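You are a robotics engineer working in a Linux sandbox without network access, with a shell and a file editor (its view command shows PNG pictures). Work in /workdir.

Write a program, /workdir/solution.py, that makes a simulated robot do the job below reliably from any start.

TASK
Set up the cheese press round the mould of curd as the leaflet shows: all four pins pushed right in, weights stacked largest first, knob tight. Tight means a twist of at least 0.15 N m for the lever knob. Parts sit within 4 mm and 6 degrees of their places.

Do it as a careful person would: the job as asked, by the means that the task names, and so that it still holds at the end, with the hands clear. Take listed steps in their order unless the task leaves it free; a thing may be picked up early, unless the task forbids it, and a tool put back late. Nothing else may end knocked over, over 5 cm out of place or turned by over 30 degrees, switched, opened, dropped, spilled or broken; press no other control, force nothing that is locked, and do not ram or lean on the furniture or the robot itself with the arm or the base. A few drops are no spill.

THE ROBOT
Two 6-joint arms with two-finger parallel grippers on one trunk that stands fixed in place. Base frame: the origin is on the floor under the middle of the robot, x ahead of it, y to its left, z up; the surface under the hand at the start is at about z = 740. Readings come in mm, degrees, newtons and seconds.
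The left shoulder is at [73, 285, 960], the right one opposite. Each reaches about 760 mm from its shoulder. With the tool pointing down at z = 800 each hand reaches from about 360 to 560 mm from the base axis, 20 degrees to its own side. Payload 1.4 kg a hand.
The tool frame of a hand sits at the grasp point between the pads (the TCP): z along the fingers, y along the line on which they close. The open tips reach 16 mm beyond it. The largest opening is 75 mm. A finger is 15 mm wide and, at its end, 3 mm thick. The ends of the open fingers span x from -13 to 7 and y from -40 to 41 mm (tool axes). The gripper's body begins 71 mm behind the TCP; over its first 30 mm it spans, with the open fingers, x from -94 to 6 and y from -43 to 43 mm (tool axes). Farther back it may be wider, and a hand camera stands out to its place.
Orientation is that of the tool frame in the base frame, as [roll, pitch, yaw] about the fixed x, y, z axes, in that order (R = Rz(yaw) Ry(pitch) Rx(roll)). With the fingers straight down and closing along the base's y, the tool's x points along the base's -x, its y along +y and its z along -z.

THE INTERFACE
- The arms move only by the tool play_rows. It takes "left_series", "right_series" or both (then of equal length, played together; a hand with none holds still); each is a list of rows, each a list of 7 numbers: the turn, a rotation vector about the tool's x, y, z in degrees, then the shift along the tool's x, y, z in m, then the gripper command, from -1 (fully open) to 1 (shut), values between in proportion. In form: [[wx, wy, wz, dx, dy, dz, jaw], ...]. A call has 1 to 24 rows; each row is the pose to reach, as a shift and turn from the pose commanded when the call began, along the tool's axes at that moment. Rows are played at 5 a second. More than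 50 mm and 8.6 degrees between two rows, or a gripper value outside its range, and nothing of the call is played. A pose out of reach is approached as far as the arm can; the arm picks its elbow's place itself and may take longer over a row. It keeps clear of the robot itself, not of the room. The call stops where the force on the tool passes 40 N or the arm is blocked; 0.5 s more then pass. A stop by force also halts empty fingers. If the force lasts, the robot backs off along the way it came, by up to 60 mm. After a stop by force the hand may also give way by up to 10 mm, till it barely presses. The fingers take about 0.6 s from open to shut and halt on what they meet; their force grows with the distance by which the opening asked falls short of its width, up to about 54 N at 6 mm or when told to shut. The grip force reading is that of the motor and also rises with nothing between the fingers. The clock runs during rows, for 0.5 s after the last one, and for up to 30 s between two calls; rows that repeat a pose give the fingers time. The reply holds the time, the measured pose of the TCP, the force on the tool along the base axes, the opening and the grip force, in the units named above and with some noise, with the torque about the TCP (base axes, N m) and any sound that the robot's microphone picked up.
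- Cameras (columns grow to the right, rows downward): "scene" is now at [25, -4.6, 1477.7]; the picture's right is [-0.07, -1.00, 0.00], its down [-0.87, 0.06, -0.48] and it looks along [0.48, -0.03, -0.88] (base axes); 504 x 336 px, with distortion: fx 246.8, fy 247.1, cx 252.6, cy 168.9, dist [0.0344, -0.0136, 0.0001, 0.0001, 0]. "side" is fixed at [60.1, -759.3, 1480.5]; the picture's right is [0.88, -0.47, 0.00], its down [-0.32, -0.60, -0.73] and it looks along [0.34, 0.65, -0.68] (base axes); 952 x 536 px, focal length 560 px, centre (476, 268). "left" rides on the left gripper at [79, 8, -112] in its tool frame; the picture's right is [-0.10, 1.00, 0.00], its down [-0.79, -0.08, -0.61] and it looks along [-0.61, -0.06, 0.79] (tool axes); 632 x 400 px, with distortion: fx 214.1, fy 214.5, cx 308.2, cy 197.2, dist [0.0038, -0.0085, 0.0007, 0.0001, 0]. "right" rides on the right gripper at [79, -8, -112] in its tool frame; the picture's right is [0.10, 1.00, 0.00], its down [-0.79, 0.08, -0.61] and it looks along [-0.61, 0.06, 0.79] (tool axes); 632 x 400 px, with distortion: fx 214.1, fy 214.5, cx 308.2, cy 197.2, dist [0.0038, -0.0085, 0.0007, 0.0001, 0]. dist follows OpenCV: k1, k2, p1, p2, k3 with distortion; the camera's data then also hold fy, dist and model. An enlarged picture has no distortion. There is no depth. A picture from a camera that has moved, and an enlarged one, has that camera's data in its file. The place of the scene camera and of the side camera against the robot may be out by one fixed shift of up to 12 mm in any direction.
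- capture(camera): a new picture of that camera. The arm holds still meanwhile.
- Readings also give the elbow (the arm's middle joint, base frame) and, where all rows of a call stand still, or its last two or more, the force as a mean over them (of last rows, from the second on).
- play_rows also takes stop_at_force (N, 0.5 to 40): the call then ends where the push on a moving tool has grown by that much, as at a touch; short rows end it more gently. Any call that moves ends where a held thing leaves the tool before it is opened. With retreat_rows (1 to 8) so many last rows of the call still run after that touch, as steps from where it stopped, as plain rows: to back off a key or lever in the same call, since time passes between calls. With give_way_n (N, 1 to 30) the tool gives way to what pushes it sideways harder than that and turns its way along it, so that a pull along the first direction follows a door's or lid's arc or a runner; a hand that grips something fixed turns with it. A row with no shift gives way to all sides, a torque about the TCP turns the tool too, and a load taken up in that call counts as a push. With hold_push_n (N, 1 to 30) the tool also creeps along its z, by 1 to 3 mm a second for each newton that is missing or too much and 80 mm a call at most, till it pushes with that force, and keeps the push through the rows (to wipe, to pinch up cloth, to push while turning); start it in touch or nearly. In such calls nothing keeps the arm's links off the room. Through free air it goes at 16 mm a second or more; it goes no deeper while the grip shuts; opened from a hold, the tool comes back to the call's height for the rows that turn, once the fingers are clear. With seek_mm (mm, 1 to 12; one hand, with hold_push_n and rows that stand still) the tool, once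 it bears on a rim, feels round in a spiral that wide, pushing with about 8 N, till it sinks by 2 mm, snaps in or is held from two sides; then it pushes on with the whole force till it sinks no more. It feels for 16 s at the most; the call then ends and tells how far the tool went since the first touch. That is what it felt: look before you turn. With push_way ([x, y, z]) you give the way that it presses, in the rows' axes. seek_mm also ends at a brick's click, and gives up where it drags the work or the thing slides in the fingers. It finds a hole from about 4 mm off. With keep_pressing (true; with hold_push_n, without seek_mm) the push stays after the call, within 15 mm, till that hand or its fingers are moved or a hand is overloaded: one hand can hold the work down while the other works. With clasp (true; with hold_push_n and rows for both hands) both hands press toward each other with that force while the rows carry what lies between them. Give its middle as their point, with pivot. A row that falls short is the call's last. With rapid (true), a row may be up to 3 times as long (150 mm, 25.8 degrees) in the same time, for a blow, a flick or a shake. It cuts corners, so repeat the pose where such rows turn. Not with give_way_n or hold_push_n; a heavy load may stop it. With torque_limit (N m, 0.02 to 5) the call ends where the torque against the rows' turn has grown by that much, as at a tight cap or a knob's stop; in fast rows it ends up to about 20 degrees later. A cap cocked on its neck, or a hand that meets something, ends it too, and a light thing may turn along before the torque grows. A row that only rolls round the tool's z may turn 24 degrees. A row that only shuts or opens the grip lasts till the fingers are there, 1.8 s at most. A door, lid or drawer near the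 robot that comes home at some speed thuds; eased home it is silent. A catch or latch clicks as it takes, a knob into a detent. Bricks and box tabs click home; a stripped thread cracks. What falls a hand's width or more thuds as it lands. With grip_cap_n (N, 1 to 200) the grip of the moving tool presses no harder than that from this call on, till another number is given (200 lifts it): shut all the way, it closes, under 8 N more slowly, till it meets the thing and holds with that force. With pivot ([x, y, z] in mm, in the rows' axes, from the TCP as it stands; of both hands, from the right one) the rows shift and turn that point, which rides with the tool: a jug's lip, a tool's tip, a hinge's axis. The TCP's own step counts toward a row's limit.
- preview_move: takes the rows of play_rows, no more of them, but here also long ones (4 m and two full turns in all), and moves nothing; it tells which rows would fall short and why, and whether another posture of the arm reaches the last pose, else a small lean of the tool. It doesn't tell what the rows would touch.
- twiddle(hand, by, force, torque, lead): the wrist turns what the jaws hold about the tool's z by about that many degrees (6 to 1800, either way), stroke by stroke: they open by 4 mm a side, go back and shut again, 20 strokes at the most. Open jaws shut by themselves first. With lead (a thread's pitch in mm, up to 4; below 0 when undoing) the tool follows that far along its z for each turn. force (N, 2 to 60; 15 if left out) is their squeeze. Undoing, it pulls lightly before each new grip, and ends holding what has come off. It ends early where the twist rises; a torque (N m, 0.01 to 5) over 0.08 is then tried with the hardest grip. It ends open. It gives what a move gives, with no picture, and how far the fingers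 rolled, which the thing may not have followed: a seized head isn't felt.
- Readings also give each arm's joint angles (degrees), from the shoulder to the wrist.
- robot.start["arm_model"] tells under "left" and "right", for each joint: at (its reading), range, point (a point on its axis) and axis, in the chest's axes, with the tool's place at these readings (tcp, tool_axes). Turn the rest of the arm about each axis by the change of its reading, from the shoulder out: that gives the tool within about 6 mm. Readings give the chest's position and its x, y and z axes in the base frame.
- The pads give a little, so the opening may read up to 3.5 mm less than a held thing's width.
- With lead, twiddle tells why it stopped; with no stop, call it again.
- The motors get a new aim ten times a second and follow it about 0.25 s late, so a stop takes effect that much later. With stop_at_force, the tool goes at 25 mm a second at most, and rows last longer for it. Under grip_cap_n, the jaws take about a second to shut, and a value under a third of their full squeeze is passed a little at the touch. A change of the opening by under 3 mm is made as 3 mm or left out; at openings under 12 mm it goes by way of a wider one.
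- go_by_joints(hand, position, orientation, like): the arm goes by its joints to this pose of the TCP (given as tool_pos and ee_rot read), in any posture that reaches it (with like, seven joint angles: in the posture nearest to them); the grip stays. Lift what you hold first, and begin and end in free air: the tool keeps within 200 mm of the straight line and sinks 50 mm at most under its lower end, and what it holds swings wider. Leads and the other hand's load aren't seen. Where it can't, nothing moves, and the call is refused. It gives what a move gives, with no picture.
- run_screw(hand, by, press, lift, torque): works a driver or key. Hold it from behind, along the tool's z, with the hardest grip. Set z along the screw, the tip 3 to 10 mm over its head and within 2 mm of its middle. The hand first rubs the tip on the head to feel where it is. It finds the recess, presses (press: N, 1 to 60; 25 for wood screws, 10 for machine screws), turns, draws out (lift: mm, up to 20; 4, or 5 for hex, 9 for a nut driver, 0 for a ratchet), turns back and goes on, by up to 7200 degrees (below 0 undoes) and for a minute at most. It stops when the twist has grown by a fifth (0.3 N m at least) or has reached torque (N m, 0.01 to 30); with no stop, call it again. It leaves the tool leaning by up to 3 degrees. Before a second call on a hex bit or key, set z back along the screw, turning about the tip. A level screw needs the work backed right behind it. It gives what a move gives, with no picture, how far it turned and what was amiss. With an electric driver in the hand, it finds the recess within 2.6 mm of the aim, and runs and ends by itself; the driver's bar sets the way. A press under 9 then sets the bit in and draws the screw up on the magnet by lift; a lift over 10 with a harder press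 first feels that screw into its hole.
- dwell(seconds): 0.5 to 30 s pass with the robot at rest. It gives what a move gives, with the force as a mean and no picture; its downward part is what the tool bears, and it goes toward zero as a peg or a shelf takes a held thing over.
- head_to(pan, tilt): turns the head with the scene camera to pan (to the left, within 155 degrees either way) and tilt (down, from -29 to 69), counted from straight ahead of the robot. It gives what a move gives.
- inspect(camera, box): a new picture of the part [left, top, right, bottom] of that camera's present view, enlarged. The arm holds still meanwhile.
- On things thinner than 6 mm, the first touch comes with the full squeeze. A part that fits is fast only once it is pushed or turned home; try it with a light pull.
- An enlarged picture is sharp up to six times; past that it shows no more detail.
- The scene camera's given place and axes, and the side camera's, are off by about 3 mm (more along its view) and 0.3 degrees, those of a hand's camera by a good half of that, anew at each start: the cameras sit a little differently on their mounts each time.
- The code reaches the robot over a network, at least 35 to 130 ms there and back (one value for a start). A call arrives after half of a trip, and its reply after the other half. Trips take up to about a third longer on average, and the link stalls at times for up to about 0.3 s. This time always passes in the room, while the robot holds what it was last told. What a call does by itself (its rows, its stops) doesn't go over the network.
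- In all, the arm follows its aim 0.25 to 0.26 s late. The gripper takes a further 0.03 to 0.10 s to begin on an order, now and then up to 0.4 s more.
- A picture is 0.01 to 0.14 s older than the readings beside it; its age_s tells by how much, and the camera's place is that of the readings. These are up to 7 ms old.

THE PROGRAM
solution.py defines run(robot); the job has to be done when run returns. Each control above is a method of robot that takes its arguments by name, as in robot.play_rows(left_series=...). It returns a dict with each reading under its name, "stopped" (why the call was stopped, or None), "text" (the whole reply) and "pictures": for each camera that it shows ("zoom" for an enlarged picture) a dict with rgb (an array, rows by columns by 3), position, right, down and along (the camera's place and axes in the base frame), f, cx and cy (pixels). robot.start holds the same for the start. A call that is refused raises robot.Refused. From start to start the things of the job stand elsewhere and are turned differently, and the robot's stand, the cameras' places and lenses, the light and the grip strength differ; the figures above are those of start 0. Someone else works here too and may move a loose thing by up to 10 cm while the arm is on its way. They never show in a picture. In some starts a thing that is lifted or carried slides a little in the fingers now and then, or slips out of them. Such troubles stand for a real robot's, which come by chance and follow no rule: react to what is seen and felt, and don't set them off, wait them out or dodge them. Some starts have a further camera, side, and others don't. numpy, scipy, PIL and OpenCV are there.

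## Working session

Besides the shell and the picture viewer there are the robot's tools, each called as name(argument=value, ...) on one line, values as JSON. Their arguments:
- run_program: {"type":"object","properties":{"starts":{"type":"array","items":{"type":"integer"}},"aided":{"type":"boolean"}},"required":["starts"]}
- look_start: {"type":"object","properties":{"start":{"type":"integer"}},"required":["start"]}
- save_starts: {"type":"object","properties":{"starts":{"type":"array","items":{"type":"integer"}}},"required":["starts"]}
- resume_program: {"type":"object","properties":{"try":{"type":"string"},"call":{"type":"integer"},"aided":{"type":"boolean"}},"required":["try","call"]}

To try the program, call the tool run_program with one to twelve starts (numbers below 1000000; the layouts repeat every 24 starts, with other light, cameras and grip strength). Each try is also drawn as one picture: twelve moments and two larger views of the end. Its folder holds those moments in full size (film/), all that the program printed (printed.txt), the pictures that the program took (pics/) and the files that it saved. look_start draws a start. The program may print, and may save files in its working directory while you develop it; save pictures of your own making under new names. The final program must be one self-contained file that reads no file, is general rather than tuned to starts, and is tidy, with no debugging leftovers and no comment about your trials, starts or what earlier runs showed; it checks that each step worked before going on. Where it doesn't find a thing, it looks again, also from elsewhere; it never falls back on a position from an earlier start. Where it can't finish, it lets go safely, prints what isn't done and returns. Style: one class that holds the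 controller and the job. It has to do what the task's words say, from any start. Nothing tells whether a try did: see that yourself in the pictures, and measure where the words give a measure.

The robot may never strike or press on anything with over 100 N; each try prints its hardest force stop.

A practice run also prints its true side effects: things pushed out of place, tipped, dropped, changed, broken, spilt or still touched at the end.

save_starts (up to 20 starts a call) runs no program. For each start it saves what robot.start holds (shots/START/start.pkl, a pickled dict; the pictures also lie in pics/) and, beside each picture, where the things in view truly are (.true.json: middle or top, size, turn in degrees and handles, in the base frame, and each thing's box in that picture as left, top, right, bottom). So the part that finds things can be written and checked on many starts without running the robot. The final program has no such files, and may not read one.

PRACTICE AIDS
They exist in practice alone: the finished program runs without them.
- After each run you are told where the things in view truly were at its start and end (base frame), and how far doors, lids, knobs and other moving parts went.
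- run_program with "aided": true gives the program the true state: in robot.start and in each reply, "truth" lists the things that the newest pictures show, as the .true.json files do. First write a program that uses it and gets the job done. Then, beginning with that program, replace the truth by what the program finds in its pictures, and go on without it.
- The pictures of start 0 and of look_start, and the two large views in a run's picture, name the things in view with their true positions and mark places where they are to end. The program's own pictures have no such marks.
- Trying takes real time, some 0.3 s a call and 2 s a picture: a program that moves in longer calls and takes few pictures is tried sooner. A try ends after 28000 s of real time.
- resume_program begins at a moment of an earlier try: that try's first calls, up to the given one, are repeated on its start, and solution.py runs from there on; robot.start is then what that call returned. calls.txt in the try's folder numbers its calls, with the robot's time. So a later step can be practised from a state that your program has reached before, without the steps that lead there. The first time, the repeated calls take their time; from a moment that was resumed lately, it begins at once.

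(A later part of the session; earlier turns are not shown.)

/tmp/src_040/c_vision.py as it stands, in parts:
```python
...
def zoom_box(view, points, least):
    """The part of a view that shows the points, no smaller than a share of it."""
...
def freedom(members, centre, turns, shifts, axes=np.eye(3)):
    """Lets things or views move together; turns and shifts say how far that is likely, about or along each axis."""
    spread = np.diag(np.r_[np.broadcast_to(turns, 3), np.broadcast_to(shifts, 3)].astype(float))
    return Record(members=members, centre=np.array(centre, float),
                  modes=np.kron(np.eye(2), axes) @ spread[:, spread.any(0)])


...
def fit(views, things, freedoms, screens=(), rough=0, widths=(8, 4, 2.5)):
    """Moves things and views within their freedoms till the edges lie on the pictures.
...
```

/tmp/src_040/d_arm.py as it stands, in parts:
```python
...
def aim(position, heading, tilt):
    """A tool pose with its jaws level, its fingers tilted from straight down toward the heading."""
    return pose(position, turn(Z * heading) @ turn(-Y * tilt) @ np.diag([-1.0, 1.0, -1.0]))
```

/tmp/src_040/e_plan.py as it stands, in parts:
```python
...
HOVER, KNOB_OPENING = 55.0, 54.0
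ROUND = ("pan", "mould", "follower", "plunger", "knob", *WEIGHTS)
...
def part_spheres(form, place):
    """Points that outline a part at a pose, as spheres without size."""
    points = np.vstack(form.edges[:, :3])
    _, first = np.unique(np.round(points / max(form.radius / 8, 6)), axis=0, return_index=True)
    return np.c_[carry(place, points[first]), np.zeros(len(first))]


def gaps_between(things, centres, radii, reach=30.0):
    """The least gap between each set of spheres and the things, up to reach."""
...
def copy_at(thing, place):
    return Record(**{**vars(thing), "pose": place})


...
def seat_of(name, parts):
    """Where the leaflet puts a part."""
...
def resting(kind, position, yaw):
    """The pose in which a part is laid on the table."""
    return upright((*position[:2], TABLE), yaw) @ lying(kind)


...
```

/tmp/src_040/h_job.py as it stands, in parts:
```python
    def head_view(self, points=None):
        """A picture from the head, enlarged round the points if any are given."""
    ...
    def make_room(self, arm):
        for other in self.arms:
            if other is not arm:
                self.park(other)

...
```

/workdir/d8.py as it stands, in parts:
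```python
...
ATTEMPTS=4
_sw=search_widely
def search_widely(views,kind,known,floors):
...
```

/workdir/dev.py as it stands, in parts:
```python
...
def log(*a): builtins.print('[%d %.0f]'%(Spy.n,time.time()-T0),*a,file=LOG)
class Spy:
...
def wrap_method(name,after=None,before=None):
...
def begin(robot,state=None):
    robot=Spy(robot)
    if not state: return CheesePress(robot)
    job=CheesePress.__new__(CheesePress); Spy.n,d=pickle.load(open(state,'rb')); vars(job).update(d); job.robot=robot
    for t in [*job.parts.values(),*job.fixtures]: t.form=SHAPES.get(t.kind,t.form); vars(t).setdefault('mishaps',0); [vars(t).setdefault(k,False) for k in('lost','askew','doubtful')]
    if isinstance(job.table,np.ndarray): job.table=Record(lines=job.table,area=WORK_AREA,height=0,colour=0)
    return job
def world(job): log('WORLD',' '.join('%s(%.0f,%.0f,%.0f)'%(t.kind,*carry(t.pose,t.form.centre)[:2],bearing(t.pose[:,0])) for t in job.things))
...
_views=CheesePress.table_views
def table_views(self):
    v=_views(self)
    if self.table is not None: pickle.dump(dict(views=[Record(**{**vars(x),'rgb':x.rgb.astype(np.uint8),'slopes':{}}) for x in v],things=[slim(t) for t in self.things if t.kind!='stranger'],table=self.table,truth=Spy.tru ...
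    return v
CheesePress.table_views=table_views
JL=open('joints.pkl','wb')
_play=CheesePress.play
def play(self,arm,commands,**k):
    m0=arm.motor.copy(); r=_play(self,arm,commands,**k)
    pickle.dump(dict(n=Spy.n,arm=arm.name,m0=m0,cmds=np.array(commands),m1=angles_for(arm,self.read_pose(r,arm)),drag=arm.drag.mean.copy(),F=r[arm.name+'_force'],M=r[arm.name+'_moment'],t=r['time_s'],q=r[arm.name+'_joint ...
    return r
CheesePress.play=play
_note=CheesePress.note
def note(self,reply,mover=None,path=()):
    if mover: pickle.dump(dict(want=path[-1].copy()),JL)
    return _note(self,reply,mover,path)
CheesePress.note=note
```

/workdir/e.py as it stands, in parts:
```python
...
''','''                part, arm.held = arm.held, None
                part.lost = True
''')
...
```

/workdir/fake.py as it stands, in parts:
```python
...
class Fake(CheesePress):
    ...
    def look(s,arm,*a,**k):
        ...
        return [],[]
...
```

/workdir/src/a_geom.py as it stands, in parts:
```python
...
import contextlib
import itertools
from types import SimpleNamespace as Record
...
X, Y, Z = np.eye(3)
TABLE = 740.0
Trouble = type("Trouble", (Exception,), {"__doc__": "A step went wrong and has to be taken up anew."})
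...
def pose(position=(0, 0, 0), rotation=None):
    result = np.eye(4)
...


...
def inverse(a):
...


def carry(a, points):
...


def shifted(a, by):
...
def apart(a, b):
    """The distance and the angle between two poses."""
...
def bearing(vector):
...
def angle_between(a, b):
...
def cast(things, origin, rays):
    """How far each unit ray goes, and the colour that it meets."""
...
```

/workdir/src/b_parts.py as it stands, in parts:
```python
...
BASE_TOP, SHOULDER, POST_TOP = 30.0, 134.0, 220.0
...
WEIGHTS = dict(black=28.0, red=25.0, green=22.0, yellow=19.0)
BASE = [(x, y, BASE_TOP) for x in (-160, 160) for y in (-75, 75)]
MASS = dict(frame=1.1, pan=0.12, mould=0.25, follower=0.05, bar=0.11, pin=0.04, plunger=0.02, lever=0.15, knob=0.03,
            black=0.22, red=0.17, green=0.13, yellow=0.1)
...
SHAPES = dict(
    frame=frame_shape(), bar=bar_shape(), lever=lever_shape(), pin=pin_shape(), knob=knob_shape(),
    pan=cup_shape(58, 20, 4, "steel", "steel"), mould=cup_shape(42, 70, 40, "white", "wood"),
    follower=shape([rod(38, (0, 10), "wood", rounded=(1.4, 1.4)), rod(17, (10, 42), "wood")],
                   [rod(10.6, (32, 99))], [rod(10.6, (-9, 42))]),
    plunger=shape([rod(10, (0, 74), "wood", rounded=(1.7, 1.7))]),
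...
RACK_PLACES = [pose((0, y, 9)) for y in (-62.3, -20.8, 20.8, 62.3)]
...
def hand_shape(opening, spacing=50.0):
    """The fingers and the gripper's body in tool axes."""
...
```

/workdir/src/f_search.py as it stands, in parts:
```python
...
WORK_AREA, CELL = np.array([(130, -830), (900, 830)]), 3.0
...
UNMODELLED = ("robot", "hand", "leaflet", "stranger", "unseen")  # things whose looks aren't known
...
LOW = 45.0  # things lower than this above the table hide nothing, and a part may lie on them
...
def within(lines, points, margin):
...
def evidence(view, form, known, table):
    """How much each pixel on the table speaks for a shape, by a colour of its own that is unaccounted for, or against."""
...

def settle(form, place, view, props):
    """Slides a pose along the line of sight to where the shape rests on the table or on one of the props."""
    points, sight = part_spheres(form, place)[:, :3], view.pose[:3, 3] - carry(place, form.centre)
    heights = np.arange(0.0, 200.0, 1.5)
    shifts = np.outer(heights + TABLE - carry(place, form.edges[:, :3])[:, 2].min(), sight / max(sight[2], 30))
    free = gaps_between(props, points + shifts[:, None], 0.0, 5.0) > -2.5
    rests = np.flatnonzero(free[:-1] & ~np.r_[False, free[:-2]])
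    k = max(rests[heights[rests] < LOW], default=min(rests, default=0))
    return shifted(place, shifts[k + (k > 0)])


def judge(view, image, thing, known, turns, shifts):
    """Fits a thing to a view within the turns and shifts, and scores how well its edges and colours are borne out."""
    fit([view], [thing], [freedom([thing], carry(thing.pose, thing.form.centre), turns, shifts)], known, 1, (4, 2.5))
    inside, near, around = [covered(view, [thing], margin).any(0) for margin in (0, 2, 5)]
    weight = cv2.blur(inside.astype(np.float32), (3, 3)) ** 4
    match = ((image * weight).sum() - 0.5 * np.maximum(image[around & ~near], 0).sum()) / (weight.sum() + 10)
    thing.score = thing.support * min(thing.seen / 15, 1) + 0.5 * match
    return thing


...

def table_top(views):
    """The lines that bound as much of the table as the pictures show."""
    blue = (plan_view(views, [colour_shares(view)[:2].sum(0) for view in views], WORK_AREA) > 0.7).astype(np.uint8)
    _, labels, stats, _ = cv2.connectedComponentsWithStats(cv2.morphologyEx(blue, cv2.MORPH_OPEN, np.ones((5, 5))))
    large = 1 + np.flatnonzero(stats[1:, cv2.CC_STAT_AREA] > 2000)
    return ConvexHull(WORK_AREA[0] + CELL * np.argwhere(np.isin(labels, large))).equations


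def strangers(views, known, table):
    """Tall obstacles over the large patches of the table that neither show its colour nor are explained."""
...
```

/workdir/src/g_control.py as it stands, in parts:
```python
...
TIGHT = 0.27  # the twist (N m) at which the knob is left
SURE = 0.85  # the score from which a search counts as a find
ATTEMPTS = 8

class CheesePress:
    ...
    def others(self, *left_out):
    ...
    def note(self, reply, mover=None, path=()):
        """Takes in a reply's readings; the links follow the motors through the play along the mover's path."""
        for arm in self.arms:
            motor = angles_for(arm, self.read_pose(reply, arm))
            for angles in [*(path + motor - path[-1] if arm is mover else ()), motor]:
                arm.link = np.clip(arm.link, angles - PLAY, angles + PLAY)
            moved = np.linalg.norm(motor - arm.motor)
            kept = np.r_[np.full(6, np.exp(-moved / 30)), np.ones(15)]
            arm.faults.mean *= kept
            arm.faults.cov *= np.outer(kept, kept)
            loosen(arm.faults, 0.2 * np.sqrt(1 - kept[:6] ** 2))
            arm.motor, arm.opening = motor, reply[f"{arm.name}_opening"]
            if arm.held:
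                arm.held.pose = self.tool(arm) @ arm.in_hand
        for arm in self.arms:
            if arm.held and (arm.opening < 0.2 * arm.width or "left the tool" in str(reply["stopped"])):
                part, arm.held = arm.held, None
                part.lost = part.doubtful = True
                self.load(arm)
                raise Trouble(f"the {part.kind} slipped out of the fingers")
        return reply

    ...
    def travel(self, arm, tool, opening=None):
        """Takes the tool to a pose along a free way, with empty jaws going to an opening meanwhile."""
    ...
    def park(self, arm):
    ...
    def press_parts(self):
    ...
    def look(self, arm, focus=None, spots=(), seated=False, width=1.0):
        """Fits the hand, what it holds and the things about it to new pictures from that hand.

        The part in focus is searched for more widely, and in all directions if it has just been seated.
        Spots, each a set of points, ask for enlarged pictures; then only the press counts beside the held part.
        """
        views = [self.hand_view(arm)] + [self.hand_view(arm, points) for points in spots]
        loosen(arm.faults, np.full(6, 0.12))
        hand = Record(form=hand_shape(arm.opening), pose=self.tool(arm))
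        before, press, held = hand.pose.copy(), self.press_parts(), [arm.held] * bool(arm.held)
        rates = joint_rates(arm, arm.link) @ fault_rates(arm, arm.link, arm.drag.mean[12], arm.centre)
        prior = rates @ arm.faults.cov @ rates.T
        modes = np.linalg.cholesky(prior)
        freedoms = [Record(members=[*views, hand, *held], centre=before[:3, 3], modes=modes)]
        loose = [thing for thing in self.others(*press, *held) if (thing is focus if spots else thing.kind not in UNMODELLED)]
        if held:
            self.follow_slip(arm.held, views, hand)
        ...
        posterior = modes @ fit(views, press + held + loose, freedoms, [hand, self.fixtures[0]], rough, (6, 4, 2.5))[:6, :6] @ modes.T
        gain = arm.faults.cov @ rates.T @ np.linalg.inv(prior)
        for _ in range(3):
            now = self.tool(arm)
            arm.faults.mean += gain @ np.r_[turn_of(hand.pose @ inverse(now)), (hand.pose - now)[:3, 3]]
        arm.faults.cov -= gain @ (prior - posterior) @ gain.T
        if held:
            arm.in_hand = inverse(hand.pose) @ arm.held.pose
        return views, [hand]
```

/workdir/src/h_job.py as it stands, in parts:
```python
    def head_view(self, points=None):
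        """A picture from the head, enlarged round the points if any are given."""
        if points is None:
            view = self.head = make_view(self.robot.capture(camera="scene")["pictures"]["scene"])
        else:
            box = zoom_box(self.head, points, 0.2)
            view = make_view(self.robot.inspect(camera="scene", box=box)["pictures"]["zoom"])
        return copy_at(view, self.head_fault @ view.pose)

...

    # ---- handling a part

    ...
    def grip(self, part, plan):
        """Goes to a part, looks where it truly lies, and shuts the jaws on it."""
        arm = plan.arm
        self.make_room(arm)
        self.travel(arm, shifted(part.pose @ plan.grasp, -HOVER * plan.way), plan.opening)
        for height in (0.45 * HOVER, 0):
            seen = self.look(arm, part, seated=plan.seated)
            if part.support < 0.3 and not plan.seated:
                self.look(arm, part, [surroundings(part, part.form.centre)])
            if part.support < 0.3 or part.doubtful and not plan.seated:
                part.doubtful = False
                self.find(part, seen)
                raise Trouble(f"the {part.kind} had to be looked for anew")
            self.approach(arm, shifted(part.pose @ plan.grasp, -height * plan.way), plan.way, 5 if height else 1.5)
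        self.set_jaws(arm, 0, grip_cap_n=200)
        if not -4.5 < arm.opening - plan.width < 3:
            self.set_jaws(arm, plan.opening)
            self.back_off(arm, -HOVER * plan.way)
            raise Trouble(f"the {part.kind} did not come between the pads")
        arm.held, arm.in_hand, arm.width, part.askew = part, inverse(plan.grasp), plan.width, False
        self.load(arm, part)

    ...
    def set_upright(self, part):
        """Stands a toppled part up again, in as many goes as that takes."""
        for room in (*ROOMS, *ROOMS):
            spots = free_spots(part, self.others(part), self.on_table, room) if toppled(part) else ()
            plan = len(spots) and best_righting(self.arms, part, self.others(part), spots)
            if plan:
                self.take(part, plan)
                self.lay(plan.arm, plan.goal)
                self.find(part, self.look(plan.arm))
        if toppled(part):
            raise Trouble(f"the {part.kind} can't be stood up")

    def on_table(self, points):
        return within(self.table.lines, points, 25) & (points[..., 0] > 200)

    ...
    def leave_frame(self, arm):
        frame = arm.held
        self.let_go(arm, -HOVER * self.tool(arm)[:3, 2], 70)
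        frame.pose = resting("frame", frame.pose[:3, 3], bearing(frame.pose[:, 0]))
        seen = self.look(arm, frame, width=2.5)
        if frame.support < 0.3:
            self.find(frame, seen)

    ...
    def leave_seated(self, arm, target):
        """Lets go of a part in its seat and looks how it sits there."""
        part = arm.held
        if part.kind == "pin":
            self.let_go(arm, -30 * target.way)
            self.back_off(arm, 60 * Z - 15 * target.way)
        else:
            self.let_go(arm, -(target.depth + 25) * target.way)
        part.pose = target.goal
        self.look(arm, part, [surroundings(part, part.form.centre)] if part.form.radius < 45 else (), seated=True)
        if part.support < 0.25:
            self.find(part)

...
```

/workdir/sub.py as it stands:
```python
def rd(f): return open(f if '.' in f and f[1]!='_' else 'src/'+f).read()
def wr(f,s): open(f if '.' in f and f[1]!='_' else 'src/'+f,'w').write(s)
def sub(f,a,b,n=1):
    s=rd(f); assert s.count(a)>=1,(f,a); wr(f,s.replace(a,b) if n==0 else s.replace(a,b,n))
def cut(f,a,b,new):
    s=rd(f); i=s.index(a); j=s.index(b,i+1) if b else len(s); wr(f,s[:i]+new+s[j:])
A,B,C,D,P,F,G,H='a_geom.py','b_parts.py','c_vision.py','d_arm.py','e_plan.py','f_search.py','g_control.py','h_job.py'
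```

View /workdir/v/a.png

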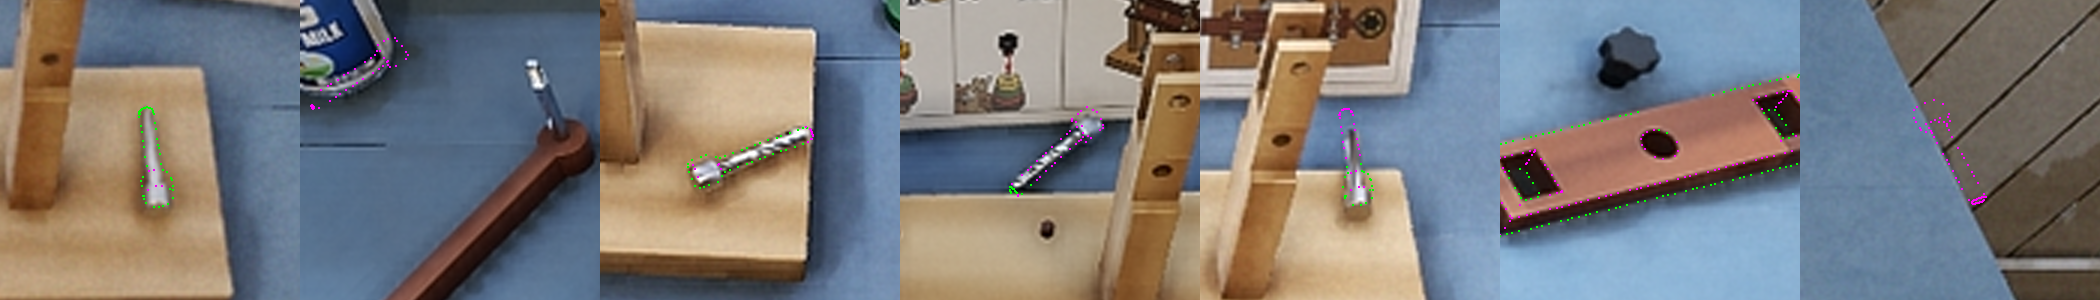

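```bash
cd /workdir && python - <<'E'
from sub import *
cut(F,'def settle(','def judge','''def settle(form, place, view, props):
    """Slides a pose along the line of sight to where the shape rests on one of the props, or else on the table."""
    centre, bottom = carry(place, form.centre), carry(place, form.edges[:, :3])[:, 2].min()
    heights, sight = np.arange(0.0, 200.0, 1.5), view.pose[:3, 3] - centre
    shifts = np.outer(heights + TABLE - bottom, sight / max(sight[2], 30))
    free = gaps_between(props, part_spheres(form, place)[:, :3] + shifts[:, None], 0.0, 5.0) > -2.5
    rests = [k + 1 for k in np.flatnonzero(free[1:-1] & ~free[:-2]) + 1
             if heights[k] < 6 or cast(props, centre + shifts[k], -Z[None])[0][0] < centre[2] - bottom + 8]
    return shifted(place, shifts[max([k for k in rests if heights[k] < LOW], default=0 if free[0] else min(rests, default=0))])


''')
cut(H,'    def table_views(','    # ---- handling a part','''    def table_views(self):
        """Pictures of the whole table from the head, with the arms out of the way."""
        for arm in self.arms:
            self.park(arm)
        self.note(self.robot.head_to(pan=0, tilt=60))
        return [self.head_view()] + [self.head_view(list(itertools.product((200, 800), (y - 250, y + 250), [TABLE])))
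                                     for y in (-480, 480, 0)]

    def align_head(self, views, shifts, free_things=()):
        """Corrects the head camera's place by the known things in its pictures."""
        before = views[0].pose
        fit(views[1:], [thing for thing in self.things if thing.kind not in UNMODELLED],
            [freedom(views, before[:3, 3], (0.3, 0.3, 0), shifts)]
            + [freedom([thing], thing.pose[:3, 3], (0, 0, 3), (20, 20, 0)) for thing in free_things], widths=(4, 4, 2.5, 2.5))
        self.head_fault = views[0].pose @ inverse(before) @ self.head_fault

    def add_part(self, name, kind, place):
        self.parts[name] = Record(name=name, kind=kind, form=SHAPES[kind], pose=place, lost=place is None,
                                  mounted=False, askew=False, mishaps=0, refuted=[])

    def survey(self):
        """Finds the table and all that stands on it."""
        self.parts, self.fixtures[1:] = {}, [Record(kind="unseen", form=SHAPES["unseen"], pose=pose())]
        views = self.table_views()
        self.fixtures.pop()
        self.table = table_top(views)
        for kind in ("frame", "leaflet", "lever", "bar", "full rack", "pan", "mould", "follower", *WEIGHTS, "plunger", "knob"):
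            finds = search(views, kind, self.things, self.table)
            place = finds[0].pose if finds and finds[0].score > (0.2 if kind == "leaflet" else SURE) else None
            if kind in MASS:
                self.add_part(kind, kind, place)
            elif place is not None:
                self.fixtures.append(Record(kind=kind, form=SHAPES[kind], pose=place))
        self.align_head(views, (0, 0, 8), self.things)
        if not any(part.lost for part in self.parts.values()):
            self.fixtures += strangers(views, self.things, self.table)
        rack = next((thing for thing in self.fixtures if thing.kind == "full rack"), None)
        for index, place in enumerate(RACK_PLACES):
            self.add_part(f"pin{index}", "pin", rack and rack.pose @ place)
        if rack:
            rack.kind, rack.form = "rack", SHAPES["rack"]

    def sightings(self):
        """Pictures of the table from the head and then from a raised hand at several places.

        Each set comes with the hands that hide things in it, and with the means to enlarge a part of it.
        """
        views = self.table_views()
        self.align_head(views, 3)
        yield views, [], self.head_view
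        for arm in self.arms:
            for x, y, heading in ((300, 150, 0), (330, 450, -10), (450, 480, -35), (280, -20, 0)):
                with contextlib.suppress(Trouble):
                    self.make_room(arm)
                    self.travel(arm, aim((x, arm.side * y, 1000), arm.side * heading, 20))
                    yield *self.look(arm), functools.partial(self.hand_view, arm)

    def search_seat(self, part):
        """Looks from the head whether a part is in its seat or on the way into it."""
        target, press, known = seat_of(part.name, self.parts), self.press_parts(), self.others(part)
        view = self.head_view(target.goals[0][:3, 3] + 130 * np.vstack([np.eye(3), -np.eye(3)]))
        fit([view], press, [freedom([view], press[0].pose[:3, 3], 0.3, 4)], rough=1, widths=(6, 3))
        image = evidence(view, part.form, known, self.table)
        return [judge(view, image, copy_at(part, shifted(target.goals[0], -short * target.way)), known, 1.0, 1.5)
                for short in np.arange(0, target.depth, 6)]

    def find(self, part):
        """Searches for a part from one place after another, and looks closely at whatever may be it."""
        finds, part.lost = [], True

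        def merit(found):
            off = 0 if part.pose is None else apart(found.pose, part.pose)[0]
            return found.score - max(off - 150, 0) / 2000 - 0.15 * sum(lies_alike(found, place) for place in part.refuted)

        for views, hands, enlarge in self.sightings():
            known, spots = self.others(part) + hands, []
            if not hands and self.parts["frame"].mounted and part.kind != "frame":
                finds += self.search_seat(part)
            for hint in sorted(search(views, part.kind, known, self.table, True), key=merit, reverse=True):
                spot = carry(hint.pose, part.form.centre)
                if max(map(merit, finds), default=0) > CERTAIN or hint.score < 0.15 or len(spots) == 5:
                    break
                if all(np.linalg.norm(spot - other) > 45 for other in spots):
                    spots.append(spot)
                    closer = enlarge(spot + (part.form.radius + 15) * np.vstack([np.eye(3), -np.eye(3)]))
                    finds += search([closer], part.kind, known, self.table, True)
            if max(map(merit, finds), default=0) > SURE:
                break
        if max(map(merit, finds), default=0) < 0.7 * SURE:
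            raise Trouble(f"the {part.kind} is nowhere to be seen")
        part.pose, part.lost = max(finds, key=merit).pose, False
        part.askew = apart(part.pose, resting(part.kind, part.pose[:3, 3], bearing(part.pose[:, 0]))) > (1, 1)

''')
sub(F,'def table_top(','''def lies_alike(thing, place):
    """Whether a thing lies much as it would at another pose."""
    length, angle = apart(thing.pose, place)
    return length < 15 and (angle_between(thing.pose[:3, 2], place[:3, 2]) if thing.kind in ROUND else angle) < 25


def table_top(''')
sub(A,'import itertools','import functools\nimport itertools')
sub(G,'SURE = 0.85  # the score from which a search counts as a find','SURE, CERTAIN = 0.62, 0.9  # the scores from which a search counts as a find, and from which it goes no further')
sub(G,'part.lost = part.doubtful = True','part.lost = True')
sub(G,'hand = Record(form=hand_shape(arm.opening)','hand = Record(kind="hand", form=hand_shape(arm.opening)')
sub(G,'''        return views, [hand]''','''        return views, [hand]''')
sub(H,'''            seen = self.look(arm, part, seated=plan.seated)''','''            self.look(arm, part, seated=plan.seated)''')
sub(H,'''            if part.support < 0.3 or part.doubtful and not plan.seated:
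                part.doubtful = False
                self.find(part, seen)
                raise Trouble(f"the {part.kind} had to be looked for anew")
''','''            if part.support < 0.3:
                part.pose, part.lost = expected, True
                part.refuted.append(expected)
                raise Trouble(f"the {part.kind} is not where it was")
''')
sub(H,'''        arm = plan.arm
        self.make_room(arm)
        self.travel(arm, shifted(part.pose @ plan.grasp, -HOVER''','''        arm, expected = plan.arm, part.pose
        self.make_room(arm)
        self.travel(arm, shifted(part.pose @ plan.grasp, -HOVER''')
sub(H,'self.find(part, self.look(plan.arm))','self.find(part)')
sub(H,'''        seen = self.look(arm, frame, width=2.5)
        if frame.support < 0.3:
            self.find(frame, seen)''','''        self.look(arm, frame, width=2.5)
        if frame.support < 0.3:
            self.find(frame)''')
sub(H,'within(self.table.lines, points, 25)','within(self.table, points, 25)')
sub(B,'BASE = [(x, y, BASE_TOP) for x in (-160, 160) for y in (-75, 75)]\n','')
sub(G,'''            box = zoom_box(self.head, points, 0.2)''' if 0 else 'ATTEMPTS = 8','ATTEMPTS = 8')
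sub(H,'zoom_box(self.head, points, 0.2)','zoom_box(self.head, points, 1 / 6)')
sub('dev.py',"[vars(t).setdefault(k,False) for k in('lost','askew','doubtful')]","[vars(t).setdefault(k,False) for k in('lost','askew')]; vars(t).setdefault('refuted',[])")
sub('dev.py',"    if isinstance(job.table,np.ndarray): job.table=Record(lines=job.table,area=WORK_AREA,height=0,colour=0)\n","    job.table=getattr(job.table,'lines',job.table)\n")
cut('d8.py','_sw=search_widely',None,'')
open('dev.py','a').write('''_search=search
def search(views,kind,known,table,dropped=False):
    r=_search(views,kind,known,table,dropped)
    if dropped:
        pickle.dump(dict(views=[Record(**{k:v for k,v in {**vars(x),'rgb':x.rgb.astype(np.uint8),'slopes':{}}.items() if k!='shares'}) for x in views],kind=kind,known=[Record(kind=t.kind,pose=t.pose,form=t.form if t.kind in('hand','stranger') else None) for t in known],floors=[Record(lines=table)],truth=Spy.truth),open('W%04d.pkl'%Spy.n,'wb'))
        log('  searched',kind,len(views),[(int(100*x.score),*carry(x.pose,x.form.centre).astype(int).tolist(),int(angle_between(x.pose[:3,2],Z))) for x in r[:3]])
    return r
wrap_method('search_seat',lambda s,r,b,part:log('  seat',[int(100*x.score) for x in r]))
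''')
E
grep -n "doubtful\|BASE\b\|\.lines\|search_widely" src/*.py fake.py t33.py | head; cat fake.py | head -70
```

```text
fake.py:12:            for t in [*s.parts.values(),*s.fixtures]: t.form=SHAPES.get(t.kind,t.form); t.mishaps=0; t.lost=t.askew=t.doubtful=False
"""offline kinematic stand-in: python fake.py layout|state.pkl ..."""
import sys,time,traceback
from lib import *
for _f in ('g_control','h_job'): pass
exec(open('src/g_control.py').read()+open('src/h_job.py').read())
st=pickle.load(open('shots/0/start.pkl','rb'))
class Fake(CheesePress):
    def __init__(s,arg):
        s.out=[]; s.rows=0
        if arg.endswith('.pkl'):
            vars(s).update(pickle.load(open(arg,'rb'))[1])
            for t in [*s.parts.values(),*s.fixtures]: t.form=SHAPES.get(t.kind,t.form); t.mishaps=0; t.lost=t.askew=t.doubtful=False
            if isinstance(s.table,np.ndarray): s.table=Record(lines=s.table,area=WORK_AREA,height=0,colour=0)
        else:
            s.parts,s.fixtures=true_world(int(arg)); fr=s.parts['frame'].pose[:3,3]
            s.fixtures.append(Record(kind='leaflet',form=SHAPES['leaflet'],pose=upright(fr+(225,0,0))))
            x0=s.parts['lever'].pose[0,3]-40; y=fr[1]+30
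            s.table=floor_over(np.array([(x0,y-700),(898,y-700),(898,y+620),(x0,y+620)]),0,"table")
            s.arms=[make_arm(h,st['arm_model'][h],np.array(st['chest position'])) for h in('left','right')]
            for arm in s.arms:
                arm.motor=arm.link=angles_for(arm,aim((60,arm.side*560,980),arm.side*90,10))
                arm.opening,arm.jaw,arm.held,arm.centre=75.,-1.,None,np.zeros(3)
        for arm in s.arms: arm.faults.mean[:]=0
    def drive(s,arm,path,*a,**k):
        if not np.isfinite(path).all(): raise Trouble('cant reach')
        lw=leeway(arm,path).min()
        if lw<2: s.out.append('[LIMIT %.0f %s]'%(lw,sys._getframe(2).f_code.co_name))
        arm.motor=arm.link=path[-1].copy(); s.rows+=len(path)+4
        if arm.jaw<1: arm.opening=(1-arm.jaw)*37.5
        if arm.held: arm.held.pose=s.tool(arm)@arm.in_hand
    def plunge(s,arm,shift): s.drive(arm,line(arm,s.tool(arm),shifted(s.tool(arm),shift),1.6))
    def look(s,arm,*a,**k):
        for t in s.things: t.support=1; t.seen=100
        return [],[]
    def grip(s,part,plan):
        s.out.append('%s:%s%d/%.1f'%(part.name[:4],plan.arm.name[0].upper(),round(tilt_of(part.pose@plan.grasp)),plan.cost)); s.w=plan.width
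        return super().grip(part,plan)
    def set_jaws(s,arm,o,*a,**k):
        super().set_jaws(arm,o,*a,**k)
        if o==0: arm.opening=s.w
    def lay(s,arm,goal,*a):
        s.out.append('>(%d,%d,%d)'%(*goal[:2,3],bearing(goal[:,0]))); return super().lay(arm,goal,*a)
    def find(s,part,*a):
        lean=angle_between(part.pose[:3,2],Z); s.out.append('lean%d'%lean)
        part.pose=upright((*part.pose[:2,3],740),bearing(part.pose[:,0]))@lying(part.kind,0 if lean<60 else 80)
    def haul(s,frame,plan):
        r=super().haul(frame,plan); s.out.append('>(%d,%d,%d)'%(*frame.pose[:2,3],bearing(frame.pose[:,0]))); return r
def main(arg):
    t0=time.time(); j=Fake(arg)
    try:
        if not j.parts['frame'].mounted: j.place_frame(j.parts['frame'])
        for n in ORDER:
            if not j.parts[n].mounted: j.mount(j.parts[n])
        s=best_stroke(j.arms,j.parts['knob'],j.others(j.parts['knob'])); j.out.append('stroke %s%d/%d'%(s.arm.name[0],len(s.tools),tilt_of(s.tools[0])) if s else 'NOSTROKE')
    except Trouble as t:
        j.out.append('FAIL %s @%s'%(t,'/'.join(f.name for f in traceback.extract_tb(t.__traceback__)[1:])))
        tb=t.__traceback__
        while tb.tb_next: tb=tb.tb_next
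        j.loc=tb.tb_frame.f_locals
    print(arg.split('/')[-2] if '/' in arg else arg,' '.join(j.out),'| %.0fs cpu, %.0fs sim'%(time.time()-t0,j.rows/5),flush=True)
    return j
if __name__=='__main__':
    for a in sys.argv[1:]: main(a)
```

```bash
cd /workdir && ls && wc -l src/* && cat build.py && cat mk.sh && cat sub.py
```

```text
D.pkl
S.pkl
S2.pkl
all.sh
an1.py
ba.py
build.py
bv.py
cols.pkl
d1.py
d2.py
d3.py
d4.py
d5.py
d6.py
d7.py
d8.py
d9.py
dev.py
dims.py
dl.sh
e.py
fake.py
jl.py
kin.py
leaf.pkl
lg.sh
lib.py
meas.py
mem.txt
mk.sh
mont.py
new_f.py
o1.txt
o2.txt
ov.sh
pics
res.pkl
runs
shots
show.py
solution.py
src
start0
sub.py
sv.py
svdata.pkl
t1.py
t10.py
t11.py
t12.py
t13.py
t14.py
t15.py
t16.py
t17.py
t18.py
t19.py
t2.py
t20.py
t21.py
t22.py
t23.py
t24.py
t25.py
t26.py
t27.py
t28.py
t29.py
t3.py
t30.py
t31.py
t32.py
t33.py
t34.py
t35.py
t36.py
t37.py
t38.py
t39.py
t4.py
t40.py
t41.py
t42.py
t43.py
t5.py
t6.py
t7.py
t8.py
t9.py
truths.txt
v
wb.py
   239 src/a_geom.py
    92 src/b_parts.py
   204 src/c_vision.py
   117 src/d_arm.py
   432 src/e_plan.py
   203 src/f_search.py
   315 src/g_control.py
   487 src/h_job.py
  2089 total
import sys,glob
parts=[open(f).read() for f in sorted(glob.glob('/workdir/src/*.py'))]
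src=''.join(parts)
for f in sys.argv[1:]: src+='\n\n'+open(f).read()
open('/workdir/solution.py','w').write(src); compile(src,'solution.py','exec'); print(src.count('\n'),'lines')
#!/bin/bash
# usage: mk.sh [state.pkl|-] [stop]
s=${1:--}; [ "$s" = "-" ] && s=None || s="'/workdir/$s'"
echo "def run(robot): go(robot,$s,'$2')" > /workdir/d2.py
cd /workdir && python build.py dev.py d2.py
def rd(f): return open(f if '.' in f and f[1]!='_' else 'src/'+f).read()
def wr(f,s): open(f if '.' in f and f[1]!='_' else 'src/'+f,'w').write(s)
def sub(f,a,b,n=1):
    s=rd(f); assert s.count(a)>=1,(f,a); wr(f,s.replace(a,b) if n==0 else s.replace(a,b,n))
def cut(f,a,b,new):
    s=rd(f); i=s.index(a); j=s.index(b,i+1) if b else len(s); wr(f,s[:i]+new+s[j:])
A,B,C,D,P,F,G,H='a_geom.py','b_parts.py','c_vision.py','d_arm.py','e_plan.py','f_search.py','g_control.py','h_job.py'
```

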